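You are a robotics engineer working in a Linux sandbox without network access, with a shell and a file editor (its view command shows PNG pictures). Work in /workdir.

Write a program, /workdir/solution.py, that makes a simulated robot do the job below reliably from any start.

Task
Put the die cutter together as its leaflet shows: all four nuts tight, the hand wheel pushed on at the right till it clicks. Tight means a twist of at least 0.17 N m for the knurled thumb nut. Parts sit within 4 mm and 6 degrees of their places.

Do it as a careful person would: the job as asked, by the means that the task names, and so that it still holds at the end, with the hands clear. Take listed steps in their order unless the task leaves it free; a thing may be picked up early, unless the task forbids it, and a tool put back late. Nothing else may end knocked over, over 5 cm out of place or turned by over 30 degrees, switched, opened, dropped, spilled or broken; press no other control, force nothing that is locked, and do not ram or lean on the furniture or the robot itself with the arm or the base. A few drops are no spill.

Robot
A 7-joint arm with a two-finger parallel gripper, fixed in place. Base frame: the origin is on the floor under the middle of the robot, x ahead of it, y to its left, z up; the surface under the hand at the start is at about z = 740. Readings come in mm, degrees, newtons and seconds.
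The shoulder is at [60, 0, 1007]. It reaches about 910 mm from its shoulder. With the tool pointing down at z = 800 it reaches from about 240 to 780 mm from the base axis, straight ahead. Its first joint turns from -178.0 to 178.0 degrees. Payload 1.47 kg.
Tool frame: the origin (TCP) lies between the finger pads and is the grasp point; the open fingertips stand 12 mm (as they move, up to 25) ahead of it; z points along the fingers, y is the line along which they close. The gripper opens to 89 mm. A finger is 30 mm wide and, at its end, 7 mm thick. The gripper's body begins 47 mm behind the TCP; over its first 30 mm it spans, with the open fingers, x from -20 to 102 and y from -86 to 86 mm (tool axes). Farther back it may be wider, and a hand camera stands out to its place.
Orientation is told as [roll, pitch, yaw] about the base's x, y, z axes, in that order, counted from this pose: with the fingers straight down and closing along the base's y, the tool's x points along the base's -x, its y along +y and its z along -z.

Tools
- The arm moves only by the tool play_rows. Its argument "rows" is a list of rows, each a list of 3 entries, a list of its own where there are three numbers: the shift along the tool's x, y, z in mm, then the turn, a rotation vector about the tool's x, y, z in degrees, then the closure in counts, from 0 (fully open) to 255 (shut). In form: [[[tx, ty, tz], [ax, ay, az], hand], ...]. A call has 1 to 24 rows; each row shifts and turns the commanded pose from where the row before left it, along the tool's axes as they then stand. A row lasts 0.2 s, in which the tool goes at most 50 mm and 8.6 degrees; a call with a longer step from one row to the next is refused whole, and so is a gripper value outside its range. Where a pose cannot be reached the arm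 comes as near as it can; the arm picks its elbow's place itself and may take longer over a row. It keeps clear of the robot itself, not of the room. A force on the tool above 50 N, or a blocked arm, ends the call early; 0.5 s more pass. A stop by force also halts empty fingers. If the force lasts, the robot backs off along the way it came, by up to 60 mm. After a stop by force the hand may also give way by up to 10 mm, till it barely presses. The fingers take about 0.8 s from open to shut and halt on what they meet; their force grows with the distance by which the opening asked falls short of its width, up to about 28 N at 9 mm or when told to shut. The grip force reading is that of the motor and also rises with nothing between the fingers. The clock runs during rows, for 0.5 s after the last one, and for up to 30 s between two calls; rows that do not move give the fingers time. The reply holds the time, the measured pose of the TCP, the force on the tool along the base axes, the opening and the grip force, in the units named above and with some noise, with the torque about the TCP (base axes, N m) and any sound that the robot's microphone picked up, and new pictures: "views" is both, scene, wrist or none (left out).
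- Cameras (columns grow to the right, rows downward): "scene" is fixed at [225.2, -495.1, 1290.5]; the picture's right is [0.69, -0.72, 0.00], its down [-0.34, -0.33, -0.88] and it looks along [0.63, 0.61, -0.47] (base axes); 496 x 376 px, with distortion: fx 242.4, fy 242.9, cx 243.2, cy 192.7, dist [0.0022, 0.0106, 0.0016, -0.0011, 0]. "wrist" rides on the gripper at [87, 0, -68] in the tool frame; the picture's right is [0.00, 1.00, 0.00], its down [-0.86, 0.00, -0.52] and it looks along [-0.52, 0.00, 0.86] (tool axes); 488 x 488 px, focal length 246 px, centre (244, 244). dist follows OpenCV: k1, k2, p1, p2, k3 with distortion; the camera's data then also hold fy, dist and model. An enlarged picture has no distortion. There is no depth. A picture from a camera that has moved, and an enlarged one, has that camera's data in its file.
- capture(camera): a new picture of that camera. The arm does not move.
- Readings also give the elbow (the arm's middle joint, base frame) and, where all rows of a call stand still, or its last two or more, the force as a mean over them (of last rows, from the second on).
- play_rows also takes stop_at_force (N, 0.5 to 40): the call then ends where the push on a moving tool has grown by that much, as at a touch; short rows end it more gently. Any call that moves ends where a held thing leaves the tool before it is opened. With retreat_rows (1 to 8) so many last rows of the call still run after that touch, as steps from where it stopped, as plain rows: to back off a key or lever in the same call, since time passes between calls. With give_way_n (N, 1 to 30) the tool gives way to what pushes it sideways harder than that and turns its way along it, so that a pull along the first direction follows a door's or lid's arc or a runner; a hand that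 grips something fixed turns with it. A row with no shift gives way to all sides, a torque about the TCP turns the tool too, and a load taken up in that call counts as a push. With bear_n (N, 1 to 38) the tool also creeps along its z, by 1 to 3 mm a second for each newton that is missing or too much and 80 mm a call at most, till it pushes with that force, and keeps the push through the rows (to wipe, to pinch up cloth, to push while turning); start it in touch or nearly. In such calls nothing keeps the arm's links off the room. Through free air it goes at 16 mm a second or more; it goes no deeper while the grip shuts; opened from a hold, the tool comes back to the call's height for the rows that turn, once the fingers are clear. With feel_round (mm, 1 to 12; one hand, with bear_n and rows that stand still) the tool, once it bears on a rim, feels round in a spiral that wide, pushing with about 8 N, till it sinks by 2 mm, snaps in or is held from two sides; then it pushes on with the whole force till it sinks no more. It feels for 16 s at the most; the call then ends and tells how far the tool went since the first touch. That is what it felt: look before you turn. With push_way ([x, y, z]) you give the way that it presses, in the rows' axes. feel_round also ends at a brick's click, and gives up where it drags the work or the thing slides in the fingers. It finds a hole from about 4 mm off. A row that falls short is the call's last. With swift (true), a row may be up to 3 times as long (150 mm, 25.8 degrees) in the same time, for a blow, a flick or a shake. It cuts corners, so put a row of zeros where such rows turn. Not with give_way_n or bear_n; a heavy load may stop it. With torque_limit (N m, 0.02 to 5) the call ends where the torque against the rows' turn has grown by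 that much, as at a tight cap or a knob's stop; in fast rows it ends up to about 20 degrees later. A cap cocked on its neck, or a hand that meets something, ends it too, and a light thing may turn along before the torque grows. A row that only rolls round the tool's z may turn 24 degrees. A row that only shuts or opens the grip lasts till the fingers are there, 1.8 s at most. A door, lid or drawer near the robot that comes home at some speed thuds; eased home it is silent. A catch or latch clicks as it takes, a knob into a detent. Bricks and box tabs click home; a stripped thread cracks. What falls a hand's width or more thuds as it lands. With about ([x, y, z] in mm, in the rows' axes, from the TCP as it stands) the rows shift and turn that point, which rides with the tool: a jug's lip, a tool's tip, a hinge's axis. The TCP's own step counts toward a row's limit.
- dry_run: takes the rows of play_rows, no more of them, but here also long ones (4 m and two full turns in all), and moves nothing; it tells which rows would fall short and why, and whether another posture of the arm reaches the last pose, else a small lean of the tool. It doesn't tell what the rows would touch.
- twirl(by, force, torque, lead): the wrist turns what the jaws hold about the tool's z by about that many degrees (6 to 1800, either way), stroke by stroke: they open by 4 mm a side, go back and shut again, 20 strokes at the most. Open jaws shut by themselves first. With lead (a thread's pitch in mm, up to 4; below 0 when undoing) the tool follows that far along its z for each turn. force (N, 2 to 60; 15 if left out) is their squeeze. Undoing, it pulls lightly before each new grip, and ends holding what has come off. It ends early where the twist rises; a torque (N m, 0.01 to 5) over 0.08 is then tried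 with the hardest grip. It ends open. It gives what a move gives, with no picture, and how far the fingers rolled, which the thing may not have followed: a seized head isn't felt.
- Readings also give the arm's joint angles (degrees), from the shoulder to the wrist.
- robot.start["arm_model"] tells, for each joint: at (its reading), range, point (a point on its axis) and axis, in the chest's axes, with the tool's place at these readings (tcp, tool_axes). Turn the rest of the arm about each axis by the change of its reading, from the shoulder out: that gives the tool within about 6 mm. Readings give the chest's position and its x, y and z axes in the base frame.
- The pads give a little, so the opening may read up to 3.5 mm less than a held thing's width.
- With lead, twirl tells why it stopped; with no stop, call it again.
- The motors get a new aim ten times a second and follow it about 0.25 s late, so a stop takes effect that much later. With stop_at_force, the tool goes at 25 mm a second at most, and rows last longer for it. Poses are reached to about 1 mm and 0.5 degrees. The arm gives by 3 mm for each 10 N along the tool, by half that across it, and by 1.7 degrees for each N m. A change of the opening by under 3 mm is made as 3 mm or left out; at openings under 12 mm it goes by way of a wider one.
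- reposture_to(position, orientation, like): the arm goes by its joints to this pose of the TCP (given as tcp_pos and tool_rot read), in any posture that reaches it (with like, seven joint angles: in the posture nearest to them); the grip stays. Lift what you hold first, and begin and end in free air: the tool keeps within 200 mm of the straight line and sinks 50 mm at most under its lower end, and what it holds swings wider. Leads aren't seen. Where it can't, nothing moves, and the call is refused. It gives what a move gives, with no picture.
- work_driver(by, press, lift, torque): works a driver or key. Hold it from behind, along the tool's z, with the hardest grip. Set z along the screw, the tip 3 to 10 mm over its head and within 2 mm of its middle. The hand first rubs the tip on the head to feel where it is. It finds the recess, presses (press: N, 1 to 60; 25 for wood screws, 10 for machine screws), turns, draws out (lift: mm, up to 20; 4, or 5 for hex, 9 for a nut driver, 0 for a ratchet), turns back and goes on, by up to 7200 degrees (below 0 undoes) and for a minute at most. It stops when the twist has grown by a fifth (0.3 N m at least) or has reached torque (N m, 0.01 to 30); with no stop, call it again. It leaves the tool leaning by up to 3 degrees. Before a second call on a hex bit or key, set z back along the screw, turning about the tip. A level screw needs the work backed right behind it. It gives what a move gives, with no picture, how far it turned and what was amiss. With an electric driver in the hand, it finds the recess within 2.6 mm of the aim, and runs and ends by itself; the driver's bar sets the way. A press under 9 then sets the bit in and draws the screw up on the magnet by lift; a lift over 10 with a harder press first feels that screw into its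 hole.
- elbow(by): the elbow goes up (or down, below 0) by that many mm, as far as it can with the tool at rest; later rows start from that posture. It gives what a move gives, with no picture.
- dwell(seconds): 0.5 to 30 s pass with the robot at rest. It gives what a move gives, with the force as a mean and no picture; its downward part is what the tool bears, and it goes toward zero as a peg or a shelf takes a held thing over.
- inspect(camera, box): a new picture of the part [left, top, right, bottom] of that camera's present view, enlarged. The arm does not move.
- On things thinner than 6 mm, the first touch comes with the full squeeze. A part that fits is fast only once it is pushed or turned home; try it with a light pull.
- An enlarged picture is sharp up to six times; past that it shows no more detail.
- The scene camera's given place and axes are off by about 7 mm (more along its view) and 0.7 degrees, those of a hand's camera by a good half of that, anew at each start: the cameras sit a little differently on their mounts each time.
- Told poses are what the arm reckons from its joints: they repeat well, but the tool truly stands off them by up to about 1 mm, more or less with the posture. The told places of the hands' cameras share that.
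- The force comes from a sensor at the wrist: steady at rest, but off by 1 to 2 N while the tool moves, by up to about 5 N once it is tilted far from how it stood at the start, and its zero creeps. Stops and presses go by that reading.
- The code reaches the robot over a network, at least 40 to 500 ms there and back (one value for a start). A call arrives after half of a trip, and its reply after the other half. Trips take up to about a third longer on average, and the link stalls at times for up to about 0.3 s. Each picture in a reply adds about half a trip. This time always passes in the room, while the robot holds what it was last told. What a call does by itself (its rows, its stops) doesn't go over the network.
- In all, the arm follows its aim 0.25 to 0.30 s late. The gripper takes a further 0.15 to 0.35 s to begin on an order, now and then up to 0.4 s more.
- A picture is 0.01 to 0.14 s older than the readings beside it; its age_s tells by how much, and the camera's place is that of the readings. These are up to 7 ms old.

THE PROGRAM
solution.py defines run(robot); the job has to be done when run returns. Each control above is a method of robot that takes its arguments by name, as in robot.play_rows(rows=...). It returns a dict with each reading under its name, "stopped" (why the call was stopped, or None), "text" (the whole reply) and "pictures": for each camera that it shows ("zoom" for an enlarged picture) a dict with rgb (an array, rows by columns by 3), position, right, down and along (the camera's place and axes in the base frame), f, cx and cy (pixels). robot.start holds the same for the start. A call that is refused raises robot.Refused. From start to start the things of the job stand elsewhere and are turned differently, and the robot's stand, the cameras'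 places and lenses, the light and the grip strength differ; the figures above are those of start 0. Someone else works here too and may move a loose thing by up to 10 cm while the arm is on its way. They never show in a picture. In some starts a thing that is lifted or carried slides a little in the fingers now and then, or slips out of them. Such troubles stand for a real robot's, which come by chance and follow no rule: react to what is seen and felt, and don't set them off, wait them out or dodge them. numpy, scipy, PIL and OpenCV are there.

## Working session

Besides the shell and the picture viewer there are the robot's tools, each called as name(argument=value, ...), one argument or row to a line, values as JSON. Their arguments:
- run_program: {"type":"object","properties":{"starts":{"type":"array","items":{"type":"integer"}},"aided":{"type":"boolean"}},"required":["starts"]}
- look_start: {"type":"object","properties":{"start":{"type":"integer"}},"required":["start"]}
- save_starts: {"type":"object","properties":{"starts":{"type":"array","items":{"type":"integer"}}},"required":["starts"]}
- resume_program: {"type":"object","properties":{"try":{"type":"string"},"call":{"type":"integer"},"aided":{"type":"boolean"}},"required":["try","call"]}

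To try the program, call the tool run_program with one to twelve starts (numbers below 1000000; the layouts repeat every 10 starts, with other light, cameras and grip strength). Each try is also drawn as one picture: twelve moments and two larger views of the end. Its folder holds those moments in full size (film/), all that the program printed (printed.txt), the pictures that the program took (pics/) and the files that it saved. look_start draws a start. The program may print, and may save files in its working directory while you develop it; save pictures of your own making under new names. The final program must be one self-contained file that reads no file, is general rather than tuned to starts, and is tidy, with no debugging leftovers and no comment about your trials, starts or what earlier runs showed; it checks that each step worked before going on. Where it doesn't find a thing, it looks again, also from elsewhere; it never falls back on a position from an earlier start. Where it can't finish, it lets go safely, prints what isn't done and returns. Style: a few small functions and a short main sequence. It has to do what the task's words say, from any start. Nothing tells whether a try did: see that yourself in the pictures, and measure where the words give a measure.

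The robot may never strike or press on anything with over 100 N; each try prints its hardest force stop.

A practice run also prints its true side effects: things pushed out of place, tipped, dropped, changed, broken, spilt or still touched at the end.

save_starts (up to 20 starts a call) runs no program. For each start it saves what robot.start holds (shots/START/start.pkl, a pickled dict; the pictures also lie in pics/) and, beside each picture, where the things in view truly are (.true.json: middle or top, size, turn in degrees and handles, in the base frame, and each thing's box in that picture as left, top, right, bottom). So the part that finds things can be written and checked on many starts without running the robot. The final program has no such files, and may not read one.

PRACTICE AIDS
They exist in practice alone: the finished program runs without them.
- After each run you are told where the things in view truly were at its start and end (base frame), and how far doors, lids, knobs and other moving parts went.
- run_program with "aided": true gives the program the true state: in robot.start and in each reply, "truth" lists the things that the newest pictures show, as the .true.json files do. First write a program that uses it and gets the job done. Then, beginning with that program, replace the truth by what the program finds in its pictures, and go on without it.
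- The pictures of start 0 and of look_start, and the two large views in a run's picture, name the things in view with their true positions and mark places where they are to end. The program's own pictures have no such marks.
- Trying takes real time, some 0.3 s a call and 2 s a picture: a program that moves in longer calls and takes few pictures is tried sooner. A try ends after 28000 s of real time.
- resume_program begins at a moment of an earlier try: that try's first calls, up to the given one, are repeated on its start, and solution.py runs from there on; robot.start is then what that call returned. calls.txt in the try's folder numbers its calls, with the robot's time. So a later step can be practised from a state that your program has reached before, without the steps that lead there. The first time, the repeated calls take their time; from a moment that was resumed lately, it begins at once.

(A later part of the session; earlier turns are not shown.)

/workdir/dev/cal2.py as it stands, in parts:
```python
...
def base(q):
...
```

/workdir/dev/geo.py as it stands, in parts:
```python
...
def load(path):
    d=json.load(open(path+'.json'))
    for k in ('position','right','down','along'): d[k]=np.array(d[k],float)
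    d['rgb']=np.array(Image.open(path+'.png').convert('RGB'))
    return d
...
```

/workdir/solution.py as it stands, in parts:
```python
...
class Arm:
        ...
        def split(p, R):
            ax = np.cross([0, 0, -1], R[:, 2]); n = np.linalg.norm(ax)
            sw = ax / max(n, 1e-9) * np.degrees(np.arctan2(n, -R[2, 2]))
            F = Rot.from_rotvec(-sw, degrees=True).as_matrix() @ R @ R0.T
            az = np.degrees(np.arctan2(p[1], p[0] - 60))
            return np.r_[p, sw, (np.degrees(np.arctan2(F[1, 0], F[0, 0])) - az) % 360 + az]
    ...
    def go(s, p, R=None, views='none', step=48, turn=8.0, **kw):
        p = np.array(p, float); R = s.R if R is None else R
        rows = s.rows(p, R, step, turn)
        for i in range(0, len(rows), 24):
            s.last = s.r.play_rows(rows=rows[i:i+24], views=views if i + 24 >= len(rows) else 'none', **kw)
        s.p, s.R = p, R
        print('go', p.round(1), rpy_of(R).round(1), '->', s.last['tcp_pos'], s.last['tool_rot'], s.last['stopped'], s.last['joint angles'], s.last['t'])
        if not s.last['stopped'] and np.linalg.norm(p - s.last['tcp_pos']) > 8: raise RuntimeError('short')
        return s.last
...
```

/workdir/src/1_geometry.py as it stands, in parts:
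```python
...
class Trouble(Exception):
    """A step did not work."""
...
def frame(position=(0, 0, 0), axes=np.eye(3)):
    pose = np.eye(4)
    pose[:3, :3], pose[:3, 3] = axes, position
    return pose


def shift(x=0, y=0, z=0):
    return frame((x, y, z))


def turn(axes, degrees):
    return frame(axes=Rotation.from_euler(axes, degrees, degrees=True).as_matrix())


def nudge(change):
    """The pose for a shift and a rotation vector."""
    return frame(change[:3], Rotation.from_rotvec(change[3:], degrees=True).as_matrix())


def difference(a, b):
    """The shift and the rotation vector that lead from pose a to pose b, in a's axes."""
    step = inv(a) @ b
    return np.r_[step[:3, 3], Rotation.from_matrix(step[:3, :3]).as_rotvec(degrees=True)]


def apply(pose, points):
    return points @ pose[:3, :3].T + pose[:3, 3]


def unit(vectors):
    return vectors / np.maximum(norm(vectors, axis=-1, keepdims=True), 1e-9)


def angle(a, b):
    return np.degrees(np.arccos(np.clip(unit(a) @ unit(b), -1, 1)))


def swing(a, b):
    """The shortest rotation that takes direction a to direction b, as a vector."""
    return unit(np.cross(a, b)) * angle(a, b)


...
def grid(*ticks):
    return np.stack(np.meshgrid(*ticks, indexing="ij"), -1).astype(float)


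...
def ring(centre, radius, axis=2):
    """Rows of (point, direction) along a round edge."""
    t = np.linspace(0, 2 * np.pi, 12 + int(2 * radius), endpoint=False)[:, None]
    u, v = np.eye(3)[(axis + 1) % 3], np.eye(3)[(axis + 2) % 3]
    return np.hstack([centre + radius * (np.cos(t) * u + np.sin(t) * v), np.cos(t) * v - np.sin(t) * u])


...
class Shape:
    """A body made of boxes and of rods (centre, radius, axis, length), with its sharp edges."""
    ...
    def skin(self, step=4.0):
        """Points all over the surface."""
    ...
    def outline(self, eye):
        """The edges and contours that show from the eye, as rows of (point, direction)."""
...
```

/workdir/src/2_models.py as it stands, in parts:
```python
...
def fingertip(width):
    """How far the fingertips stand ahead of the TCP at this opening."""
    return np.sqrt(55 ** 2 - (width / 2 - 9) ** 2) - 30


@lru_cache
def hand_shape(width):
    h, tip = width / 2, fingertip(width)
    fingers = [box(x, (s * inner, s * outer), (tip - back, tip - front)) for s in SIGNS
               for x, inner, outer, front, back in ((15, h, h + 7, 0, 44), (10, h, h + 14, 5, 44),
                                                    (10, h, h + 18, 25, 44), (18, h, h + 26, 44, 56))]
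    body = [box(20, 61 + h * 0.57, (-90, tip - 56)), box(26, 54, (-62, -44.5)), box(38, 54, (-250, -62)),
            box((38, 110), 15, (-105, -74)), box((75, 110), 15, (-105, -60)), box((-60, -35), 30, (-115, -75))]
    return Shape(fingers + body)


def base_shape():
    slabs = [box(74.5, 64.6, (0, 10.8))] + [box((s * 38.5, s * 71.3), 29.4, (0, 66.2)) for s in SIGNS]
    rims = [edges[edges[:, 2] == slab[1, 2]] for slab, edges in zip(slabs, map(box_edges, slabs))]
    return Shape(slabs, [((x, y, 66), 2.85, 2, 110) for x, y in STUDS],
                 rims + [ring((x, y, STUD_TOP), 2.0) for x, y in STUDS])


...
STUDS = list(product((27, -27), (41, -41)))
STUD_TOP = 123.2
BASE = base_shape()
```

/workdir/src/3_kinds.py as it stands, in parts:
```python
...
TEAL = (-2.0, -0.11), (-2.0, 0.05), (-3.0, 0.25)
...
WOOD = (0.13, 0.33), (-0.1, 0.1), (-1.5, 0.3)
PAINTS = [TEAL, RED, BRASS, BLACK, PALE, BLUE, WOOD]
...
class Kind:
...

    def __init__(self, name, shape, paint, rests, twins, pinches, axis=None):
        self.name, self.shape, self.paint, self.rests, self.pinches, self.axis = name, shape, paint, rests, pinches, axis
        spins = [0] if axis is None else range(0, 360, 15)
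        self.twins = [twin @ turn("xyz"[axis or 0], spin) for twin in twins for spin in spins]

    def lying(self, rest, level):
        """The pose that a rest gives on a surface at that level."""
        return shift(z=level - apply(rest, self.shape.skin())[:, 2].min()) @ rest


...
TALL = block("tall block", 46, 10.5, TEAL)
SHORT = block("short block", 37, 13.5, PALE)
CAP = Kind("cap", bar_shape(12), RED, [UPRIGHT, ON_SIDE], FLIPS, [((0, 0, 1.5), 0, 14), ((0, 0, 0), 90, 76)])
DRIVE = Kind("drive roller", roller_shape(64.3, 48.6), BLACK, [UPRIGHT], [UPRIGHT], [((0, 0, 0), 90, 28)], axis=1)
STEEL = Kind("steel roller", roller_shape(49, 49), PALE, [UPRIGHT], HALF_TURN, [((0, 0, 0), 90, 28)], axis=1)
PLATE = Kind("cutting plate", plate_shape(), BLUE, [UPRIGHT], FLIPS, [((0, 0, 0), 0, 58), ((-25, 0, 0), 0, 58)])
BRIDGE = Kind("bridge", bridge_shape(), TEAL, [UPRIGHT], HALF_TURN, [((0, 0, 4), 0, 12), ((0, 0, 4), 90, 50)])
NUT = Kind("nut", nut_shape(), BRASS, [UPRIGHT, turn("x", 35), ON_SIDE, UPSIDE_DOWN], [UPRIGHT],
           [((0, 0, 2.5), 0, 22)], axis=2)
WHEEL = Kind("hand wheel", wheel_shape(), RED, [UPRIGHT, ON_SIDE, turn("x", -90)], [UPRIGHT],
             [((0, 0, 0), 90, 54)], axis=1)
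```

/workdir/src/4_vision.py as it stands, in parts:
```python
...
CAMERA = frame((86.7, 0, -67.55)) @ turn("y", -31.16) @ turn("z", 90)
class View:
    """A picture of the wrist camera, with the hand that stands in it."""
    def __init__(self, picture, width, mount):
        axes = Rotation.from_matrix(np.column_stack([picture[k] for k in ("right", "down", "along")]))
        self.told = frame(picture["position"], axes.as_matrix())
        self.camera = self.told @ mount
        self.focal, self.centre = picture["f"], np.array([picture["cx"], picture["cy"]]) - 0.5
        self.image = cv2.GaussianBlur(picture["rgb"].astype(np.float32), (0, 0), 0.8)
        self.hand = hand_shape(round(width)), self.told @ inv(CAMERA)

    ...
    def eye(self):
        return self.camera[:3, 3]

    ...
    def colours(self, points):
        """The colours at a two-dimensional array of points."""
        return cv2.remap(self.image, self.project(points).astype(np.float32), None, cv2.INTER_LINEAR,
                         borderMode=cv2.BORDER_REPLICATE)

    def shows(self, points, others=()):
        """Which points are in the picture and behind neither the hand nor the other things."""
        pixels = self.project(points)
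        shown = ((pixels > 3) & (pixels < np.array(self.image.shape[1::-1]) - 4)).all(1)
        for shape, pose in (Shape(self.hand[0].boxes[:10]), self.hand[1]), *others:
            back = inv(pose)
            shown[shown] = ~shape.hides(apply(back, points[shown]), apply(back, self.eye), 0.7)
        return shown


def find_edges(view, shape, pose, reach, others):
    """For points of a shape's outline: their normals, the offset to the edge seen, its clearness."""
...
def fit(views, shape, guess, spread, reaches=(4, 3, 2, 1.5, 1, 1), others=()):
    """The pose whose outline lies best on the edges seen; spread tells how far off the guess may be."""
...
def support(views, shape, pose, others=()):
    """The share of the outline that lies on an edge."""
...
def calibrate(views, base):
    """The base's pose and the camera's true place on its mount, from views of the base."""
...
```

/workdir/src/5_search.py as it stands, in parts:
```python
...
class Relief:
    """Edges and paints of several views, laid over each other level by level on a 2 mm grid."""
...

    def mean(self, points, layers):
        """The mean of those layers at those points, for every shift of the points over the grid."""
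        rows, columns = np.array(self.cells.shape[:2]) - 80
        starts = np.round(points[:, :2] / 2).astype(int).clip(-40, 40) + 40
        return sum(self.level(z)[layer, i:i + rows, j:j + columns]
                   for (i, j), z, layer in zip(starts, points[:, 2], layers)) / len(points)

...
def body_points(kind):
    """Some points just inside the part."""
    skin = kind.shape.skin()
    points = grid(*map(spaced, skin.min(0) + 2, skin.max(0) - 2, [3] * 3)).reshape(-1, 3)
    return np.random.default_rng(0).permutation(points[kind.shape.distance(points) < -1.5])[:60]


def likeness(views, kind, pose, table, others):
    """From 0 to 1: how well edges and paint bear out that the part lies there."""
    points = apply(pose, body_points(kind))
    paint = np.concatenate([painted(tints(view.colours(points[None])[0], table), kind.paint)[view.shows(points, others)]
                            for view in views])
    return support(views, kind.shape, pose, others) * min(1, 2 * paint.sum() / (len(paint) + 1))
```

View /workdir/tmp/m.png

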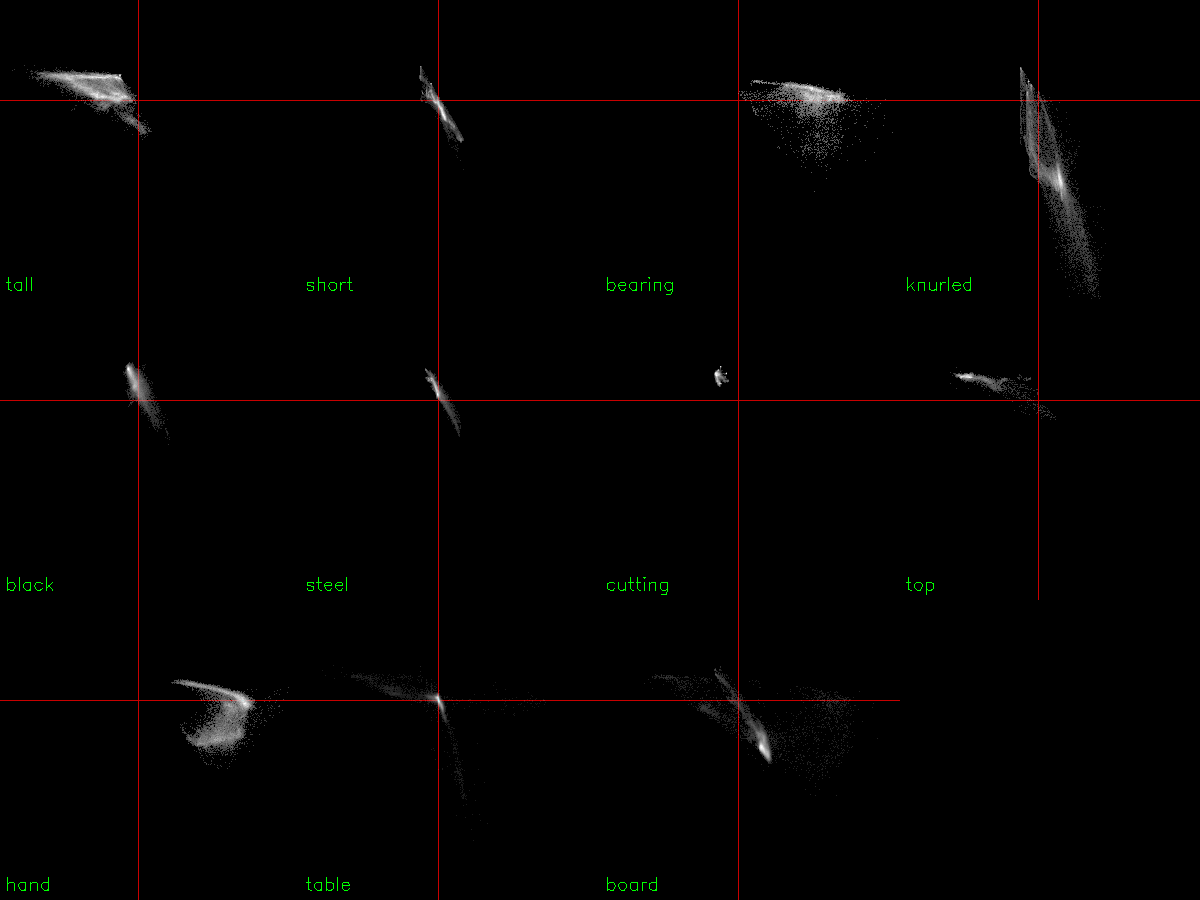

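```bash
cd /workdir && python - <<'E'
import re
def sub(f,a,b):
    s=open(f).read();assert a in s,(f,a);open(f,'w').write(s.replace(a,b))
sub('src/2_models.py','box(26, 54, (-62, -44.5))','box(26, 54, (-62, -47))')
sub('src/2_models.py','''    return Shape(slabs, [((x, y, 66), 2.85, 2, 110) for x, y in STUDS],
                 rims + [ring((x, y, STUD_TOP), 2.0) for x, y in STUDS])''','''    studs = [((x, y, 66), 2.85, 2, 110) for x, y in STUDS] + [((x, y, STUD_TOP - 1), 2.0, 2, 2) for x, y in STUDS]
    return Shape(slabs, studs, rims + [ring((x, y, STUD_TOP), 2.0) for x, y in STUDS])''')
sub('src/4_vision.py','''        for shape, pose in (Shape(self.hand[0].boxes[:10]), self.hand[1]), *others:''','''        shown &= pixels[:, 1] < self.centre[1] + 0.76 * self.focal
        for shape, pose in self.fingers, *others:''')
sub('src/4_vision.py','''        self.hand = hand_shape(round(width)), self.told @ inv(CAMERA)''','''        self.fingers = Shape(hand_shape(round(width)).boxes[:8]), self.told @ inv(CAMERA)''')
s=open('src/5_search.py').read()
a=s.index('    def mean(');b=s.index('@lru_cache')
s=s[:a]+'''    def mean(self, points, layers, weights):
        """The mean of those layers at those points, for every shift of the points over the grid."""
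        rows, columns = np.array(self.cells.shape[:2]) - 80
        starts = np.round(points[:, :2] / 2).astype(int).clip(-40, 40) + 40
        total = np.zeros((rows, columns), np.float32)
        for (i, j), z, layer, weight in zip(starts, points[:, 2], layers, weights / np.sum(weights)):
            cv2.scaleAdd(self.level(z)[layer, i:i + rows, j:j + columns], weight, total, total)
        return total

    def match(self, kind, pose):
        """How well a part in that pose fits, for every shift over the grid."""
        rows = kind.shape.outline(apply(inv(pose), 1e5 * UP))
        ways = rows[:, 3:] @ pose[:3, :3].T
        flat = np.flatnonzero(np.abs(ways[:, 2]) < 0.8)
        flat = flat[::1 + len(flat) // 90]
        bins = np.round(np.arctan2(ways[flat, 1], ways[flat, 0]) / np.pi * 8).astype(int) % 8
        edges = self.mean(apply(pose, rows[flat, :3]), bins, np.bincount(bins)[bins] ** -0.4)
        inside = apply(pose, body_points(kind)[:15])
        return edges * np.sqrt(self.mean(inside, [8 + PAINTS.index(kind.paint)] * 15, np.ones(15)))

    def guesses(self, kind, levels):
        """Likely poses for a kind of part, the likeliest first."""
        found = []
        for rest, level in product(kind.rests, levels):
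            yaws = [0] if kind.axis is not None and abs(rest[2, kind.axis]) > 0.99 else range(0, 360, 9)
            poses = [turn("z", yaw) @ kind.lying(rest, level) for yaw in yaws]
            scores = np.array([self.match(kind, pose) for pose in poses])
            best = scores.max(0)
            for i, j in np.argwhere((best == ndimage.maximum_filter(best, 7)) & (best > 0.08)):
                pose = shift(*self.cells[i + 40, j + 40]) @ poses[scores[:, i, j].argmax()]
                found.append((best[i, j] * plausibility(kind, pose), pose))
        return [pose for _, pose in sorted(found, key=lambda entry: -entry[0])]


def plausibility(kind, pose):
    """Parts mostly stand the right way up."""
    return 1.0 if kind.tilt(pose) < 20 else 0.93


'''+s[b:]
open('src/5_search.py','w').write(s)
sub('src/3_kinds.py','''    def lying(self''','''    def tilt(self, pose):
        """How far the part is from standing the right way up."""
        return min(angle((pose @ twin)[:3, 2], UP) for twin in self.twins)

    def lying(self''')
sub('src/3_kinds.py','''    def __init__(self, name, shape, paint, rests, twins, pinches, axis=None):
        self.name, self.shape, self.paint, self.rests, self.pinches, self.axis = name, shape, paint, rests, pinches, axis
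''','''    def __init__(self, name, shape, paint, rests, twins, pinches, axis=None, leans=(0,)):
        self.name, self.shape, self.paint, self.rests = name, shape, paint, rests
        self.pinches, self.axis, self.leans = pinches, axis, leans
''')
sub('src/3_kinds.py','[((0, 0, 0), 0, 58), ((-25, 0, 0), 0, 58)])','[((0, 0, 0), 0, 58)], leans=(0, 12, -12, 24, -24))')
sub('src/3_kinds.py','[((0, 0, 0), 90, 54)], axis=1)','[((0, -7, 0), 90, 54)], axis=1, leans=(20, -20))')
E
cat > src/6_arm.py <<'E'

# ------------------------------------------------------------------ moving

SHOULDER = np.array([60.0, 0.0, 1007.0])
DOWN = turn("y", 180)
CRUISE = 905.0


def azimuth(position):
    return np.degrees(np.arctan2(position[1] - SHOULDER[1], position[0] - SHOULDER[0]))


def tool_pose(position, yaw, lean=(0, 0, 0)):
    """The tool pointing down, turned by yaw and then leant by a rotation vector."""
    return nudge(np.r_[position, lean]) @ turn("z", yaw) @ DOWN


def tool_numbers(pose):
    """Position, yaw and lean of a tool pose, with a yaw that the last joint reaches without a jump."""
    lean = swing(-UP, pose[:3, 2])
    level = nudge(np.r_[0, 0, 0, -lean]) @ pose @ DOWN
    bearing = azimuth(pose[:3, 3])
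    return np.r_[pose[:3, 3], (np.degrees(np.arctan2(level[1, 0], level[0, 0])) - bearing) % 360 + bearing, lean]


def overreach(pose):
    """By how much the wrist would have to stand too far from the shoulder."""
    way = SHOULDER - apply(pose, -247 * UP)
    along = way @ pose[:3, 2]
    return np.hypot(along, norm(way - along * pose[:3, 2]) - 76) - 636


def within_reach(pose):
    """The pose, drawn in toward the robot as far as needed."""
    while overreach(pose) > 0:
        pose = shift(*2 * unit(SHOULDER[:2] - pose[:2, 3])) @ pose
    return pose


def reachable(pose):
    numbers = tool_numbers(pose)
    return (abs(numbers[3] - azimuth(numbers) - 180) < 125 and norm(numbers[4:]) < 62
            and overreach(pose) < 0 and overreach(shift(z=50) @ pose) < 0
            and norm(apply(pose, -247 * UP)[:2] - SHOULDER[:2]) > 220)


class Arm:
    """The robot, told in tool poses, with the camera that it carries."""

    def __init__(self, robot):
        self.robot, self.now = robot, robot.start
        self.closure, self.offset, self.mount = 0, np.zeros(3), np.eye(4)

    @property
    def pose(self):
        return frame(self.now["tcp_pos"] - self.offset) @ turn("xyz", self.now["tool_rot"]) @ DOWN

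    @property
    def width(self):
        return self.now["width"]

    def play(self, steps, **options):
        """Runs steps of (shift, turn); tells why they were stopped, if they were."""
        rows = [[list(map(float, step[:3])), list(map(float, step[3:])), self.closure] for step in steps]
        for first in range(0, len(rows), 24):
            self.now = self.robot.play_rows(rows=rows[first:first + 24], views="none", **options)
            if self.now["stopped"]:
                break
        return self.now["stopped"]

    def rest(self, rows=2):
        self.play(np.zeros((rows, 6)))

    def open_to(self, width):
        self.closure = int(np.clip(np.interp(width, (0, 8, 19, 40, 68, 88.8), (255, 230, 200, 140, 60, 0)), 0, 255))
        self.rest(1)

    def glide(self, goal, stride=40, **options):
        """Goes straight to a pose, so many mm a row; tells why it was stopped, if it was."""
        start, end = tool_numbers(self.pose), tool_numbers(goal)
        count = int(max(norm((end - start)[:3]) / stride, norm((end - start)[3:]) / 7.5)) + 1
        path = [self.pose] + [within_reach(tool_pose(n[:3], n[3], n[4:])) for n in np.linspace(start, end, count + 1)[1:]]
        return self.play([difference(a, b) for a, b in zip(path, path[1:])], **options)

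    def move(self, goal, stride=40):
        """Goes to a pose through free air."""
        stopped = self.glide(goal, stride)
        if stopped:
            raise Trouble(f"a move was stopped: {stopped}")
        if norm(self.pose[:3, 3] - within_reach(goal)[:3, 3]) > 15:
            raise Trouble("the arm did not get where it was sent")

    def settle(self, goal, tolerance=0.35):
        """Goes exactly to a pose that is near."""
        for _ in range(4):
            self.rest()
            error = difference(self.pose, goal)
            if norm(error[:3]) < tolerance and norm(error[3:]) < tolerance:
                return
            self.move(goal, 10)

    def travel(self, goal, height=CRUISE):
        """Goes to a pose by way of that height, over everything on the table."""
        for pose in self.pose, goal:
            if pose[2, 3] < height - 5:
                self.move(shift(z=height - pose[2, 3]) @ pose)
        self.move(goal)

    def reposture(self, position, yaw):
        """Goes to a pose with the elbow up and the wrist untwisted."""
        like = [azimuth(position), 0, 0, 110, 0, 70, 180 - yaw + azimuth(position)]
        self.now = self.robot.reposture_to(position=list(map(float, position)), orientation=[0, 0, float(yaw)],
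                                           like=list(map(float, like)))

    def look(self, centre=None, size=0):
        """A view of all that is before the camera, or an enlarged one of so many mm round a point."""
        self.rest(1)
        if centre is None:
            picture = self.robot.capture(camera="wrist")["pictures"]["wrist"]
        else:
            local = apply(inv(self.pose @ CAMERA @ self.mount), centre)
            half = np.clip(123 * size / local[2], 41, 244)
            middle = np.clip(244 + 246 * local[:2] / local[2], half, 488 - half)
            picture = self.robot.inspect(camera="wrist", box=np.r_[middle - half, middle + half].tolist())["pictures"]["zoom"]
        view = View(picture, self.width, self.mount)
        self.offset = self.now["tcp_pos"] - (view.told @ inv(CAMERA))[:3, 3]
        return view

E
cat > src/7_bench.py <<'E'

# ------------------------------------------------------------------ what is on the table

SURE = 0.55


class Thing:
    def __init__(self, kind, pose, score=1.0):
        self.kind, self.pose, self.score = kind, pose, score

    @property
    def place(self):
        return self.pose[:3, 3]

    def overlaps(self, other):
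        points = apply(inv(other.pose) @ self.pose, body_points(self.kind))
        return np.mean(other.kind.shape.distance(points) < 0) > 0.05 or norm(self.place - other.place) < 12


class Bench:
    """The cutter's base, the parts on it, the parts still loose, and the boards they lie on."""

    def __init__(self, arm):
        self.arm, self.loose, self.fitted = arm, [], []
        views = sweep(arm)
        self.table = table_colour(views)
        self.base = find_base(arm, views, self.table)
        self.take_stock(views)

    def machine(self):
        return [(BASE, self.base)] + [(thing.kind.shape, thing.pose) for thing in self.fitted]

    def take_stock(self, views):
        """Finds the boards and every part that is still to be fitted."""
        low, high = np.array([270, self.base[1, 3] - 400]), np.array([880, self.base[1, 3] + 540])
        relief = Relief(views, low, high, self.table, self.machine())
        wood = ndimage.binary_opening(relief.level(BOARD)[8 + PAINTS.index(WOOD)] > 0.4, iterations=3)
        wood = ndimage.binary_closing(wood, np.ones((31, 31)))
        self.boards = np.insert(relief.cells[::2, ::2][wood[::2, ::2]], 2, BOARD, axis=1)
        needed = [kind for kind, _ in STEPS[len(self.fitted):]]
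        found = [thing for kind in dict.fromkeys(needed)
                 for thing in self.find(kind, relief, views, 10 + 8 * needed.count(kind))]
        self.loose = []
        for thing in sorted(found, key=lambda thing: -thing.score):
            if thing.kind in needed and thing.score > 0.35 and not any(map(thing.overlaps, self.loose)):
                self.loose.append(thing)
                needed.remove(thing.kind)

    def find(self, kind, relief, views, tries):
        """Things that may be a part of that kind, each with its score."""
        things = []
        for guess in relief.guesses(kind, (TABLE, BOARD, BOARD + 8) if kind is PLATE else (TABLE, BOARD))[:tries]:
            near = [view for view in views if view.shows(guess[None, :3, 3], self.machine())[0]]
            near = sorted(near, key=lambda view: norm(view.eye - guess[:3, 3]) / view.focal)[:4]
            if near:
                things.append(self.refine(kind, guess, near, (5, 4, 3, 2, 2, 1.5, 1.5)))
        return things

    def refine(self, kind, guess, views, reaches):
        pose = kind.squared(fit(views, kind.shape, guess, [3, 3, 3, 5, 5, 5], reaches, self.machine()))
        lowest = apply(pose, kind.shape.skin())[:, 2].min()
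        resting = TABLE - 4 < lowest < BOARD + 12
        score = likeness(views, kind, pose, self.table, self.machine()) * plausibility(kind, pose)
        return Thing(kind, pose, score * (1 if resting else 0.5))

    def search(self, kind, views, centre, radius):
        """The best match for a part near a place, leaving out the parts known to be elsewhere."""
        relief = Relief(views, centre[:2] - radius, centre[:2] + radius, self.table, self.machine())
        things = [thing for thing in self.find(kind, relief, views, 10)
                  if not any(map(thing.overlaps, self.loose + self.fitted))]
        return max(things, key=lambda thing: thing.score, default=Thing(kind, frame(centre), 0))

    def cloud(self, centre):
        """Points on everything near a place that the hand has to keep off."""
        things = self.machine() + [(thing.kind.shape, thing.pose) for thing in self.loose]
        leaflet = grid(np.arange(0, 330, 8), np.arange(-260, 260, 8)).reshape(-1, 2) @ [[0.55, 0, 0.83], [0, 1, 0]]
        points = np.vstack([self.boards, apply(self.base @ shift(x=225), leaflet)]
                           + [apply(pose, shape.skin()) for shape, pose in things])
        return points[norm(points[:, :2] - centre[:2], axis=1) < 190]


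def sweep(arm):
    """Views of the whole table."""
    views = []
    for radius, bearings, side in ((350, range(-46, 65, 22), 90), (520, range(58, -43, -20), 270),
                                   (665, range(-34, 60, 13), 90)):
        for bearing in bearings:
            place = SHOULDER + apply(turn("z", bearing), np.array([radius, 0, -57]))
            arm.travel(tool_pose(place, bearing + side))
            views.append(arm.look())
    return views


def table_colour(views):
    points = grid(np.arange(300, 440, 6), np.arange(-200, 400, 6), [TABLE]).reshape(-1, 3)
    return np.median(np.vstack([view.colours(points[None])[0][view.shows(points)] for view in views]), 0)


def find_base(arm, views, table):
    """Finds the cutter's base as the largest teal patch, and sets the camera right by it."""
    relief = Relief(views, (350, -300), (750, 400), table, ())
    teal = ndimage.gaussian_filter(relief.level(TABLE + 24)[8 + PAINTS.index(TEAL)], 20)[40:-40, 40:-40]
    spot = relief.cells[40:-40, 40:-40][np.unravel_index(teal.argmax(), teal.shape)]
    middle, close = np.r_[spot, TABLE + 60], []
    for yaw, lean, distance in ((90, 0, 230), (90, 25, 290), (180, -20, 230), (180, 0, 290), (270, 25, 260), (270, 0, 210)):
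        tool = tool_pose((0, 0, 0), yaw) @ turn("y", -lean)
        arm.travel(shift(*middle - apply(tool @ CAMERA @ turn("x", 10), distance * UP)) @ tool)
        close.append(arm.look(middle, 230))
    guesses = [shift(*spot + step, TABLE) @ turn("z", yaw) for step in grid([-12, 0, 12], [-12, 0, 12]).reshape(-1, 2)
               for yaw in (-12, 0, 12)]
    guesses = [fit(close[::2], BASE, guess, [9, 9, 0.01, 0.01, 0.01, 9], (12, 10, 8)) for guess in guesses]
    guess = min(guesses, key=lambda pose: misfit(close, pose))
    base, arm.mount = calibrate(close + [view for view in views if norm(view.eye - middle) < 330], guess)
    for view in views:
        view.camera = view.told @ arm.mount
    if support(close, BASE, base) < SURE:
        raise Trouble("the cutter's base was not found")
    return base


def misfit(views, base):
    """How far the edges seen lie from the base's outline, on average."""
    found = [find_edges(view, BASE, base, 12, ())[2:] for view in views]
    return np.mean(np.concatenate([np.where(clear > 0.5, np.abs(offset), 12) for offset, clear in found]))

E
python - <<'E'
def sub(f,a,b):
    s=open(f).read();assert a in s,(f,a);open(f,'w').write(s.replace(a,b))
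sub('/workdir/src/3_kinds.py','''    def lying(self''','''    def squared(self, pose, like=np.eye(4)):
        """The same pose, with a round part spun about its axis to be as like the other as it can."""
        if self.axis is None:
            return pose
        lean = swing(like[:3, self.axis], pose[:3, self.axis])
        if self.axis == 1 and abs(pose[2, 1]) < 0.9:
            side = unit(np.cross(pose[:3, 1], like[:3, 2]))
            return frame(pose[:3, 3], np.column_stack([side, pose[:3, 1], np.cross(side, pose[:3, 1])]))
        return nudge(np.r_[pose[:3, 3], lean]) @ frame(axes=like[:3, :3]) if norm(lean) < 170 else pose

    def lying(self''')
E
```

```text
(no output)
```

```bash
cd /workdir && python - <<'E'
s=open('src/3_kinds.py').read()
a=s.index('    def squared');b=s.index('    def lying')
s=s[:a]+s[b:]
s+='''# The leaflet's steps: each part with its place on the base.
STEPS = ([(TALL, shift(0, y, 35)) for y in (41, -41)] + [(DRIVE, shift(z=52.5)), (PLATE, shift(z=69.3))]
         + [(SHORT, shift(0, y, 76.5)) for y in (41, -41)] + [(STEEL, shift(z=86.5))]
         + [(CAP, shift(0, y, 101)) for y in (41, -41)] + [(BRIDGE, shift(z=120.5))]
         + [(NUT, shift(x, y, 119)) for x, y in STUDS] + [(WHEEL, shift(0, -57, 52.5))])

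'''
open('src/3_kinds.py','w').write(s)
s=open('src/7_bench.py').read()
s=s.replace('kind.squared(fit(views, kind.shape, guess, [3, 3, 3, 5, 5, 5], reaches, self.machine()))','fit(views, kind.shape, guess, [3, 3, 3, 5, 5, 5], reaches, self.machine())')
open('src/7_bench.py','w').write(s)
E
cat > src/8_plan.py <<'E'

# ------------------------------------------------------------------ choosing how to take a part

class Grip:
    """A pose of the tool in a part's frame, and how deep the part then sits between the pads."""

    def __init__(self, kind, pinch, flip, lean, beyond):
        middle, yaw, self.width = pinch
        self.pose = (frame(middle) @ turn("z", yaw + flip) @ turn("y", lean) @ DOWN
                     @ shift(z=beyond - fingertip(self.width)))
        points = apply(inv(self.pose), kind.shape.skin(2.0))
        x, _, z = points[np.abs(np.abs(points[:, 1]) - self.width / 2) < 0.3].T
        self.bite = np.minimum(15 - np.abs(x), fingertip(self.width) - z).max(initial=0)
        self.opening = min(self.width + 13, 88)
        self.clear = hand_shape(self.opening).distance(points).min() > 2


@lru_cache
def grips(kind, for_fitting):
    pinches, leans = (kind.pinches[:1], kind.leans) if for_fitting else (kind.pinches, range(-180, 180, 15))
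    depths = (5, 2.5) if for_fitting else (8, 4, 0, -4, -8)
    every = [Grip(kind, *choice) for choice in product(pinches, (0, 180), leans, depths)]
    return [grip for grip in every if grip.bite > 4 and grip.clear]


def clearance(tool, widths, cloud):
    """The least gap between the hand, at those openings, and the table or the cloud."""
    points = apply(inv(tool), cloud)
    points = points[(np.abs(points - (25, 0, -70)) < (100, 100, 110)).all(1)]
    shapes = [hand_shape(round(width)) for width in widths]
    return min(min(shape.distance(points).min(initial=10), apply(tool, shape.skin(999))[:, 2].min() - TABLE)
               for shape in shapes)


def lean_of(tool):
    return angle(tool[:3, 2], -UP)


def awkwardness(tool):
    return lean_of(tool) + 2 * abs(90 - angle(tool[:3, 1], UP)) + abs(tool_numbers(tool)[3] - azimuth(tool[:3, 3]) - 180) / 30


def pickups(thing, for_fitting):
    """Reachable ways to take a thing, as (cost, grip, pose of the part that the grip refers to)."""
    for twin, grip in product(thing.kind.twins, grips(thing.kind, for_fitting)):
        tool = thing.pose @ twin @ grip.pose
        if tool[2, 2] < -0.45 and abs(tool[2, 1]) < 0.3 and reachable(tool):
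            yield awkwardness(tool) - 3 * min(grip.bite, 10), grip, thing.pose @ twin


def has_room(part, grip, cloud, margin=1.5):
    return clearance(part @ grip.pose, (grip.width, grip.opening), cloud) > margin


def shortfall(tool, width, cloud):
    """How far above that pose the tool has to let go to keep off the cutter; None if that is too far."""
    return next((rise for rise in np.arange(0, 8.5, 0.5)
                 if clearance(shift(z=rise) @ tool, (width, width + 6), cloud) > 1.2), None)


def plan_fitting(bench, thing, seat):
    """A grip that takes the thing from where it lies straight to its seat, if there is one."""
    around, machine = bench.cloud(thing.place), bench.cloud(seat[:3, 3])
    options = [(cost + 2 * awkwardness(seat @ grip.pose), grip, part) for cost, grip, part in pickups(thing, True)
               if reachable(seat @ grip.pose)]
    for _, grip, part in sorted(options, key=lambda option: option[0]):
        if has_room(part, grip, around) and shortfall(seat @ grip.pose, grip.width, machine) is not None:
            return grip, part, None


def free_spot(bench):
    """The roomiest place on the table within easy reach."""
    spots = grid(np.arange(350, 500, 10), np.arange(-200, 400, 10), [TABLE]).reshape(-1, 3)
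    spots = spots[norm(spots[:, :2] - SHOULDER[:2], axis=1) < 480]
    return max(spots, key=lambda spot: norm(bench.cloud(spot)[:, :2] - spot[:2], axis=1).min(initial=190))


def plan_transfer(bench, thing):
    """A grip and a place to put the thing down, as nearly upright as one move can get it."""
    kind, spot = thing.kind, free_spot(bench)
    around, there = bench.cloud(thing.place), bench.cloud(spot)
    picks = sorted(pickups(thing, False), key=lambda option: option[0])
    rests = [turn("x", roll) for roll in (0, 90, -90, 180)]
    for rest in sorted(rests, key=kind.tilt):
        options = []
        for cost, grip, part in picks:
            for yaw in range(0, 360, 30):
                goal = shift(*spot[:2]) @ turn("z", yaw) @ kind.lying(rest, TABLE)
                tool = goal @ grip.pose
                if tool[2, 2] < -0.45 and abs(tool[2, 1]) < 0.3 and reachable(tool):
                    options.append((cost + awkwardness(tool) / 2, grip, part, goal))
        for _, grip, part, goal in sorted(options, key=lambda option: option[0]):
            if has_room(goal, grip, there) and has_room(part, grip, around):
                return grip, part, goal

E
cat > src/9_job.py <<'E'

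# ------------------------------------------------------------------ taking a part

def above(place, yaw, aside=0.0):
    """A pose for looking at a place from over everything on the table."""
    return within_reach(tool_pose((*place[:2], CRUISE), yaw) @ shift(y=aside))


def span(kind):
    return norm(np.ptp(kind.shape.skin(), axis=0))


def examine(bench, thing):
    """Looks closely at a thing from two sides; gives what is truly there, and the views."""
    arm, kind, views = bench.arm, thing.kind, []
    for turned, aside in (135, -45), (225, -45):
        arm.travel(above(thing.place, azimuth(thing.place) + turned, aside))
        views.append(arm.look(thing.place, span(kind) + 45))
    return bench.search(kind, views, thing.place, 24), views


def locate(bench, kind):
    """Finds a loose part of that kind: where it was last seen, else near there, else anywhere."""
    arm = bench.arm
    arm.open_to(89)
    for attempt in range(4):
        known = [thing for thing in bench.loose if thing.kind is kind]
        if known:
            thing = known[0]
            bench.loose.remove(thing)
            found, views = examine(bench, thing)
            if found.score < SURE:
                wide = []
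                for turned in 270, 180, 90:
                    arm.travel(shift(z=50) @ above(thing.place, azimuth(thing.place) + turned))
                    wide.append(arm.look())
                found, views = examine(bench, bench.search(kind, wide, thing.place, 140))
            if found.score >= SURE:
                return found, views
        bench.take_stock(sweep(arm))
    raise Trouble(f"the {kind.name} was not found")


def take(bench, thing, views, grip, part):
    """Takes the thing with that grip and lifts it; gives its pose in the tool's frame."""
    arm, kind = bench.arm, thing.kind
    arm.open_to(grip.opening)
    arm.travel(shift(z=50) @ part @ grip.pose)
    view = arm.look(thing.place, span(kind) + 30)
    seen = bench.refine(kind, part, views + [view], (2, 1.5, 1, 1))
    if likeness([view], kind, seen.pose, bench.table, bench.machine()) < 0.6 * thing.score:
        raise Trouble(f"the {kind.name} has moved")
    tool = seen.pose @ grip.pose
    arm.move(shift(z=35) @ tool)
    stopped = arm.glide(tool, 4, stop_at_force=8)
    if stopped:
        raise Trouble(f"the hand met something on its way to the {kind.name}")
    arm.settle(tool, 0.7)
    hold = inv(arm.pose) @ seen.pose
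    arm.open_to(0)
    arm.rest()
    if not -4.5 < arm.width - grip.width < 2.5:
        raise Trouble(f"the fingers missed the {kind.name}")
    arm.move(shift(z=50) @ tool, 12)
    return hold


def see_hold(bench, kind, hold):
    """Looks how the part sits in the fingers."""
    arm = bench.arm
    view = arm.look((arm.pose @ hold)[:3, 3], span(kind) + 15)
    tool = view.told @ inv(CAMERA)
    guesses = [tool @ hold]
    poses = [fit([view], kind.shape, guess, [1, 1, 1, 3, 3, 3], (4, 3, 2, 1.5, 1, 0.7, 0.7)) for guess in guesses]
    best = max(poses, key=lambda pose: support([view], kind.shape, pose))
    return inv(tool) @ best


def let_go(arm, width):
    arm.open_to(min(width + 6, 89))
    arm.rest()
    arm.move(shift(z=40) @ arm.pose, 10)


def put_down(bench, kind, grip, hold, goal):
    arm = bench.arm
    arm.travel(shift(z=60) @ goal @ inv(hold), CRUISE + 55)
    tool = goal @ inv(see_hold(bench, kind, hold))
    arm.move(shift(z=7) @ tool, 15)
    arm.glide(shift(z=-2) @ tool, 1, stop_at_force=3)
    let_go(arm, grip.width + 6)
    bench.loose.insert(0, Thing(kind, goal))


def fetch(bench, kind, seat):
    """Gets a part into the hand, ready for its seat, if need be by way of a free spot on the table."""
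    for _ in range(5):
        thing, views = locate(bench, kind)
        plan = plan_fitting(bench, thing, seat) or plan_transfer(bench, thing)
        if not plan:
            raise Trouble(f"the {kind.name} cannot be reached")
        grip, part, goal = plan
        hold = take(bench, thing, views, grip, part)
        if goal is None:
            return grip, hold
        put_down(bench, kind, grip, hold, goal)
    raise Trouble(f"the {kind.name} could not be stood upright")


# ------------------------------------------------------------------ fitting a part

def see_base(bench, kind, hold):
    """Where the base stands as seen from the arm's present posture."""
    arm = bench.arm
    view = arm.look(apply(bench.base, 90 * UP), 170)
    others = bench.machine()[1:] + [(kind.shape, arm.pose @ hold)]
    return fit([view], BASE, bench.base, [0.4, 0.4, 0.1, 0.01, 0.01, 0.1], (2, 1.5, 1, 0.7), others)


def line_up(bench, kind, hold, place):
    """Holds the part just over the studs; gives its hold and the tool's pose for that place on the base."""
    arm = bench.arm
    rise = STUD_TOP + 10 - apply(place, kind.shape.skin())[:, 2].min()
    arm.travel(shift(z=rise) @ bench.base @ place @ inv(hold), CRUISE + 55)
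    hold = see_hold(bench, kind, hold)
    base = see_base(bench, kind, hold)
    return hold, base @ place @ inv(hold), rise - 10


def lower_on(bench, kind, grip, hold, place):
    """Lowers a part over or between the studs to its place."""
    arm = bench.arm
    hold, tool, entry = line_up(bench, kind, hold, place)
    short = shortfall(tool, grip.width, bench.cloud(bench.base[:3, 3]))
    arm.move(shift(z=entry + 3) @ tool, 5)
    arm.settle(shift(z=entry + 3) @ tool)
    if arm.glide(shift(z=entry - 5) @ tool, 1, stop_at_force=4):
        raise Trouble("caught on the studs")
    arm.glide(shift(z=short + 3) @ tool, 4, stop_at_force=8)
    arm.glide(shift(z=short or -1) @ tool, 1, stop_at_force=4)
    if arm.pose[2, 3] - tool[2, 3] > short + 3:
        raise Trouble("stuck")
    let_go(arm, grip.width)


def check_seat(bench, kind, place):
    arm, seat = bench.arm, bench.base @ place
    arm.travel(above(seat[:3, 3], 180))
    arm.open_to(89)
    view = arm.look(seat[:3, 3], span(kind) + 30)
    pose = fit([view], kind.shape, seat, [1, 1, 1, 3, 3, 3], (4, 3, 2, 1.5, 1, 1), bench.machine())
    return difference(seat, pose), support([view], kind.shape, pose, bench.machine())


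def run(robot):
    arm = Arm(robot)
    arm.reposture((400, -200, 1000), 60)
    bench = Bench(arm)
    for kind, place in STEPS[:10]:
        grip, hold = fetch(bench, kind, bench.base @ place)
        lower_on(bench, kind, grip, hold, place)
        check_seat(bench, kind, place)
        bench.fitted.append(Thing(kind, bench.base @ place))
E
cat > dev/debug.py <<'E'


# ======================= practice only
import pickle as _pk, time as _tm, traceback as _tb
np.set_printoptions(precision=1, suppress=True, linewidth=200)
_LOG, _PICS, _R = [], [], [None]
def _p6(T): return np.r_[T[:3, 3], Rotation.from_matrix(T[:3, :3]).as_euler('xyz', degrees=True)]
def _show(x):
    if isinstance(x, np.ndarray): return str(_p6(x)) if x.shape == (4, 4) else str(x) if x.size < 13 else f'<{x.shape}>'
    if isinstance(x, Thing): return f'{x.kind.name}{_p6(x.pose)}s{x.score:.2f}'
    if isinstance(x, Kind): return x.name
    if isinstance(x, Grip): return f'grip(w{x.width} b{x.bite:.1f} {_p6(x.pose)})'
    if isinstance(x, View): return f'v{x.n}'
    if isinstance(x, (list, tuple)): return '(' + ' '.join(map(_show, x[:16])) + ')'
    if isinstance(x, (float, np.floating)): return f'{x:.2f}'
    if isinstance(x, (Bench, Arm, Shape, Relief)): return ''
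    return str(x)
def _log(*a): _LOG.append(' '.join(map(str, a)))
def _trace(owner, name, args=True):
    f = owner[name] if isinstance(owner, dict) else getattr(owner, name)
    def g(*a, **k):
        t = _tm.process_time()
        try: r = f(*a, **k)
        except Trouble as e:
            _log(f'! {name}', 'TROUBLE', e); raise
        _log(f'> {name}', _show(a) if args else '', '=>', _show(r), f'cpu{_tm.process_time() - t:.0f}')
        return r
    owner.__setitem__(name, g) if isinstance(owner, dict) else setattr(owner, name, g)
_vi = View.__init__
def _view(self, picture, width, mount):
    _vi(self, picture, width, mount); self.n = len(_PICS)
    _PICS.append(dict(pic=picture, width=width, mount=mount, fits=[])); _log('  view', self.n)
View.__init__ = _view
_fit = fit
def fit(views, shape, guess, spread, *a, **k):
    T = _fit(views, shape, guess, spread, *a, **k)
    name = next((n for n, v in globals().items() if isinstance(v, Kind) and v.shape is shape), 'BASE')
    for v in views: _PICS[v.n]['fits'].append((name, T, guess, [w.n for w in views]))
    return T
class _Robot:
    def __init__(s, r): s.r, s.start, s.Refused, s.n = r, r.start, r.Refused, 0
    def __getattr__(s, name):
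        def call(**k):
            r = getattr(s.r, name)(**k); s.n += 1
            if 'tcp_pos' in r:
                o = {a: b for a, b in k.items() if a not in ('rows', 'views')}
                snd = [l for l in r['text'].split('\n') if 'sound' in l or 'hear' in l]
                _log(f'  #{s.n} t{r["t"]:.0f}', name[:5], len(k.get('rows', ())), o or '', r['tcp_pos'], r['tool_rot'], 'F', r['wrist_force'], 'w', r['width'],
                     ('STOP ' + r['stopped'][:90]) if r['stopped'] else '', *snd, '| J', [round(j) for j in r['joint angles']])
            if name not in ('play_rows', 'inspect', 'capture', 'reposture_to') or set(k) - {'rows', 'views', 'stop_at_force', 'camera', 'box', 'position', 'orientation', 'like'}: _log('  TEXT', r['text'].replace('\n', ' | '))
            return r
        return call
for _n in TRACE: 
    if _n in globals(): _trace(globals(), _n)
_trace(Bench, 'search')
_ts = Bench.take_stock
def _stock(self, views):
    _R[0] = self; _ts(self, views); _log('> stock', *[_show(t) + '\n     ' for t in self.loose])
Bench.take_stock = _stock
_run = run
def run(robot):
    try: _run(_Robot(robot))
    except Exception: _log(_tb.format_exc()); print(_tb.format_exc()[-300:])
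    open('log.txt', 'w').write('\n'.join(_LOG) + '\n')
    b = _R[0]
    _pk.dump(dict(pics=_PICS, base=b and b.base, table=b and b.table, mount=b and b.arm.mount), open('log.pkl', 'wb'))
E
cat > dev/build.py <<'E'
import glob,sys
s=''.join(open(f).read() for f in sorted(glob.glob('/workdir/src/*.py')))
if 'final' not in sys.argv:
    for f in sys.argv[1:]: s+='\n'+open(f).read()
    s+='\nTRACE="find_base plan_fitting plan_transfer take see_hold see_base put_down shortfall lower_on check_seat screw_on push_on".split()\n'+open('/workdir/dev/debug.py').read()
open('/workdir/solution.py','w').write(s);compile(s,'s','exec')
E
cat > dev/t5.py <<'E'
exec(open('/workdir/dev/common.py').read())
cal=pickle.load(open('tmp/cal.pkl','rb'))
def p6(T): return np.r_[T[:3, 3], Rotation.from_matrix(T[:3, :3]).as_euler('xyz', degrees=True)].round()
out={}
for s in eval(sys.argv[1]):
    L=pickle.load(open(f'runs/008_start{s}/log.pkl','rb'));b,m=cal[s]
    V=[View(l['pic'],89,m) for l in L[:20]]
    B=Bench.__new__(Bench);B.base=b;B.fitted=[];B.table=table_colour(V);t=time.time();B.take_stock(V);print('start',s,round(time.time()-t),len(B.loose),'min score',min(t.score for t in B.loose))
    out[s]=dict(base=b,boards=B.boards,loose=[(t.kind.name,t.pose,t.score) for t in B.loose])
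    pickle.dump(out[s],open(f'tmp/stock{s}.pkl','wb'))
E
cat > dev/t6.py <<'E'
exec(open('/workdir/dev/common.py').read())
def p6(T): return np.r_[T[:3, 3], Rotation.from_matrix(T[:3, :3]).as_euler('xyz', degrees=True)].round()
KN={k.name:k for k,_ in STEPS}
for s in eval(sys.argv[1]):
    d=pickle.load(open(f'tmp/stock{s}.pkl','rb'));B=Bench.__new__(Bench);B.base=d['base'];B.boards=d['boards'];B.fitted=[];B.loose=[Thing(KN[n],p,sc) for n,p,sc in d['loose']]
    print('start',s);t0=time.time()
    for kind,place in STEPS:
        c=[t for t in B.loose if t.kind is kind]
        if not c: print('  MISSING',kind.name);B.fitted.append(Thing(kind,B.base@place));continue
        th=c[0];B.loose.remove(th)
        for k in range(4):
            t=time.time();p=plan_fitting(B,th,B.base@place)
            if p:
                if lean_of(p[1]@p[0].pose)>12 or s==0: print('  direct',kind.name,p6(th.pose),'lean',round(lean_of(p[1]@p[0].pose)),'bite',round(p[0].bite,1),'short',shortfall(B.base@place@p[0].pose,p[0].width,B.cloud(B.base[:3,3])))
                break
            p=plan_transfer(B,th)
            if not p: print('  FAIL',kind.name,p6(th.pose));break
            print('  transfer',kind.name,p6(th.pose),'w',p[0].width,'bite',round(p[0].bite,1),tool_numbers(p[1]@p[0].pose)[3:].round(),'->',p6(p[2]),tool_numbers(p[2]@p[0].pose)[3:].round(),round(time.time()-t),'s')
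            th=Thing(kind,p[2])
        B.fitted.append(Thing(kind,B.base@place))
    print('  ',round(time.time()-t0),'s')
E
export OMP_NUM_THREADS=1 OPENBLAS_NUM_THREADS=1; (python dev/t5.py "[0,1,2,3,4]" > tmp/o1 &  python dev/t5.py "[5,6,7,8,9]" > tmp/o2; wait); cat tmp/o1 tmp/o2;  timeout 300 python dev/t6.py "[0,1,2]"
```

```text
start 0 69 15 min score 0.5999865
start 1 74 15 min score 0.5643537
start 2 81 15 min score 0.5828258
start 3 78 15 min score 0.60872716
start 4 99 15 min score 0.6854662
start 5 65 15 min score 0.69651353
start 6 73 15 min score 0.5593011
start 7 79 15 min score 0.65879667
start 8 83 15 min score 0.63464695
start 9 95 15 min score 0.5810757
Still running in the background as job /tmp/bash_jobs.1000/10b944fbf43c (pid 2069).
```

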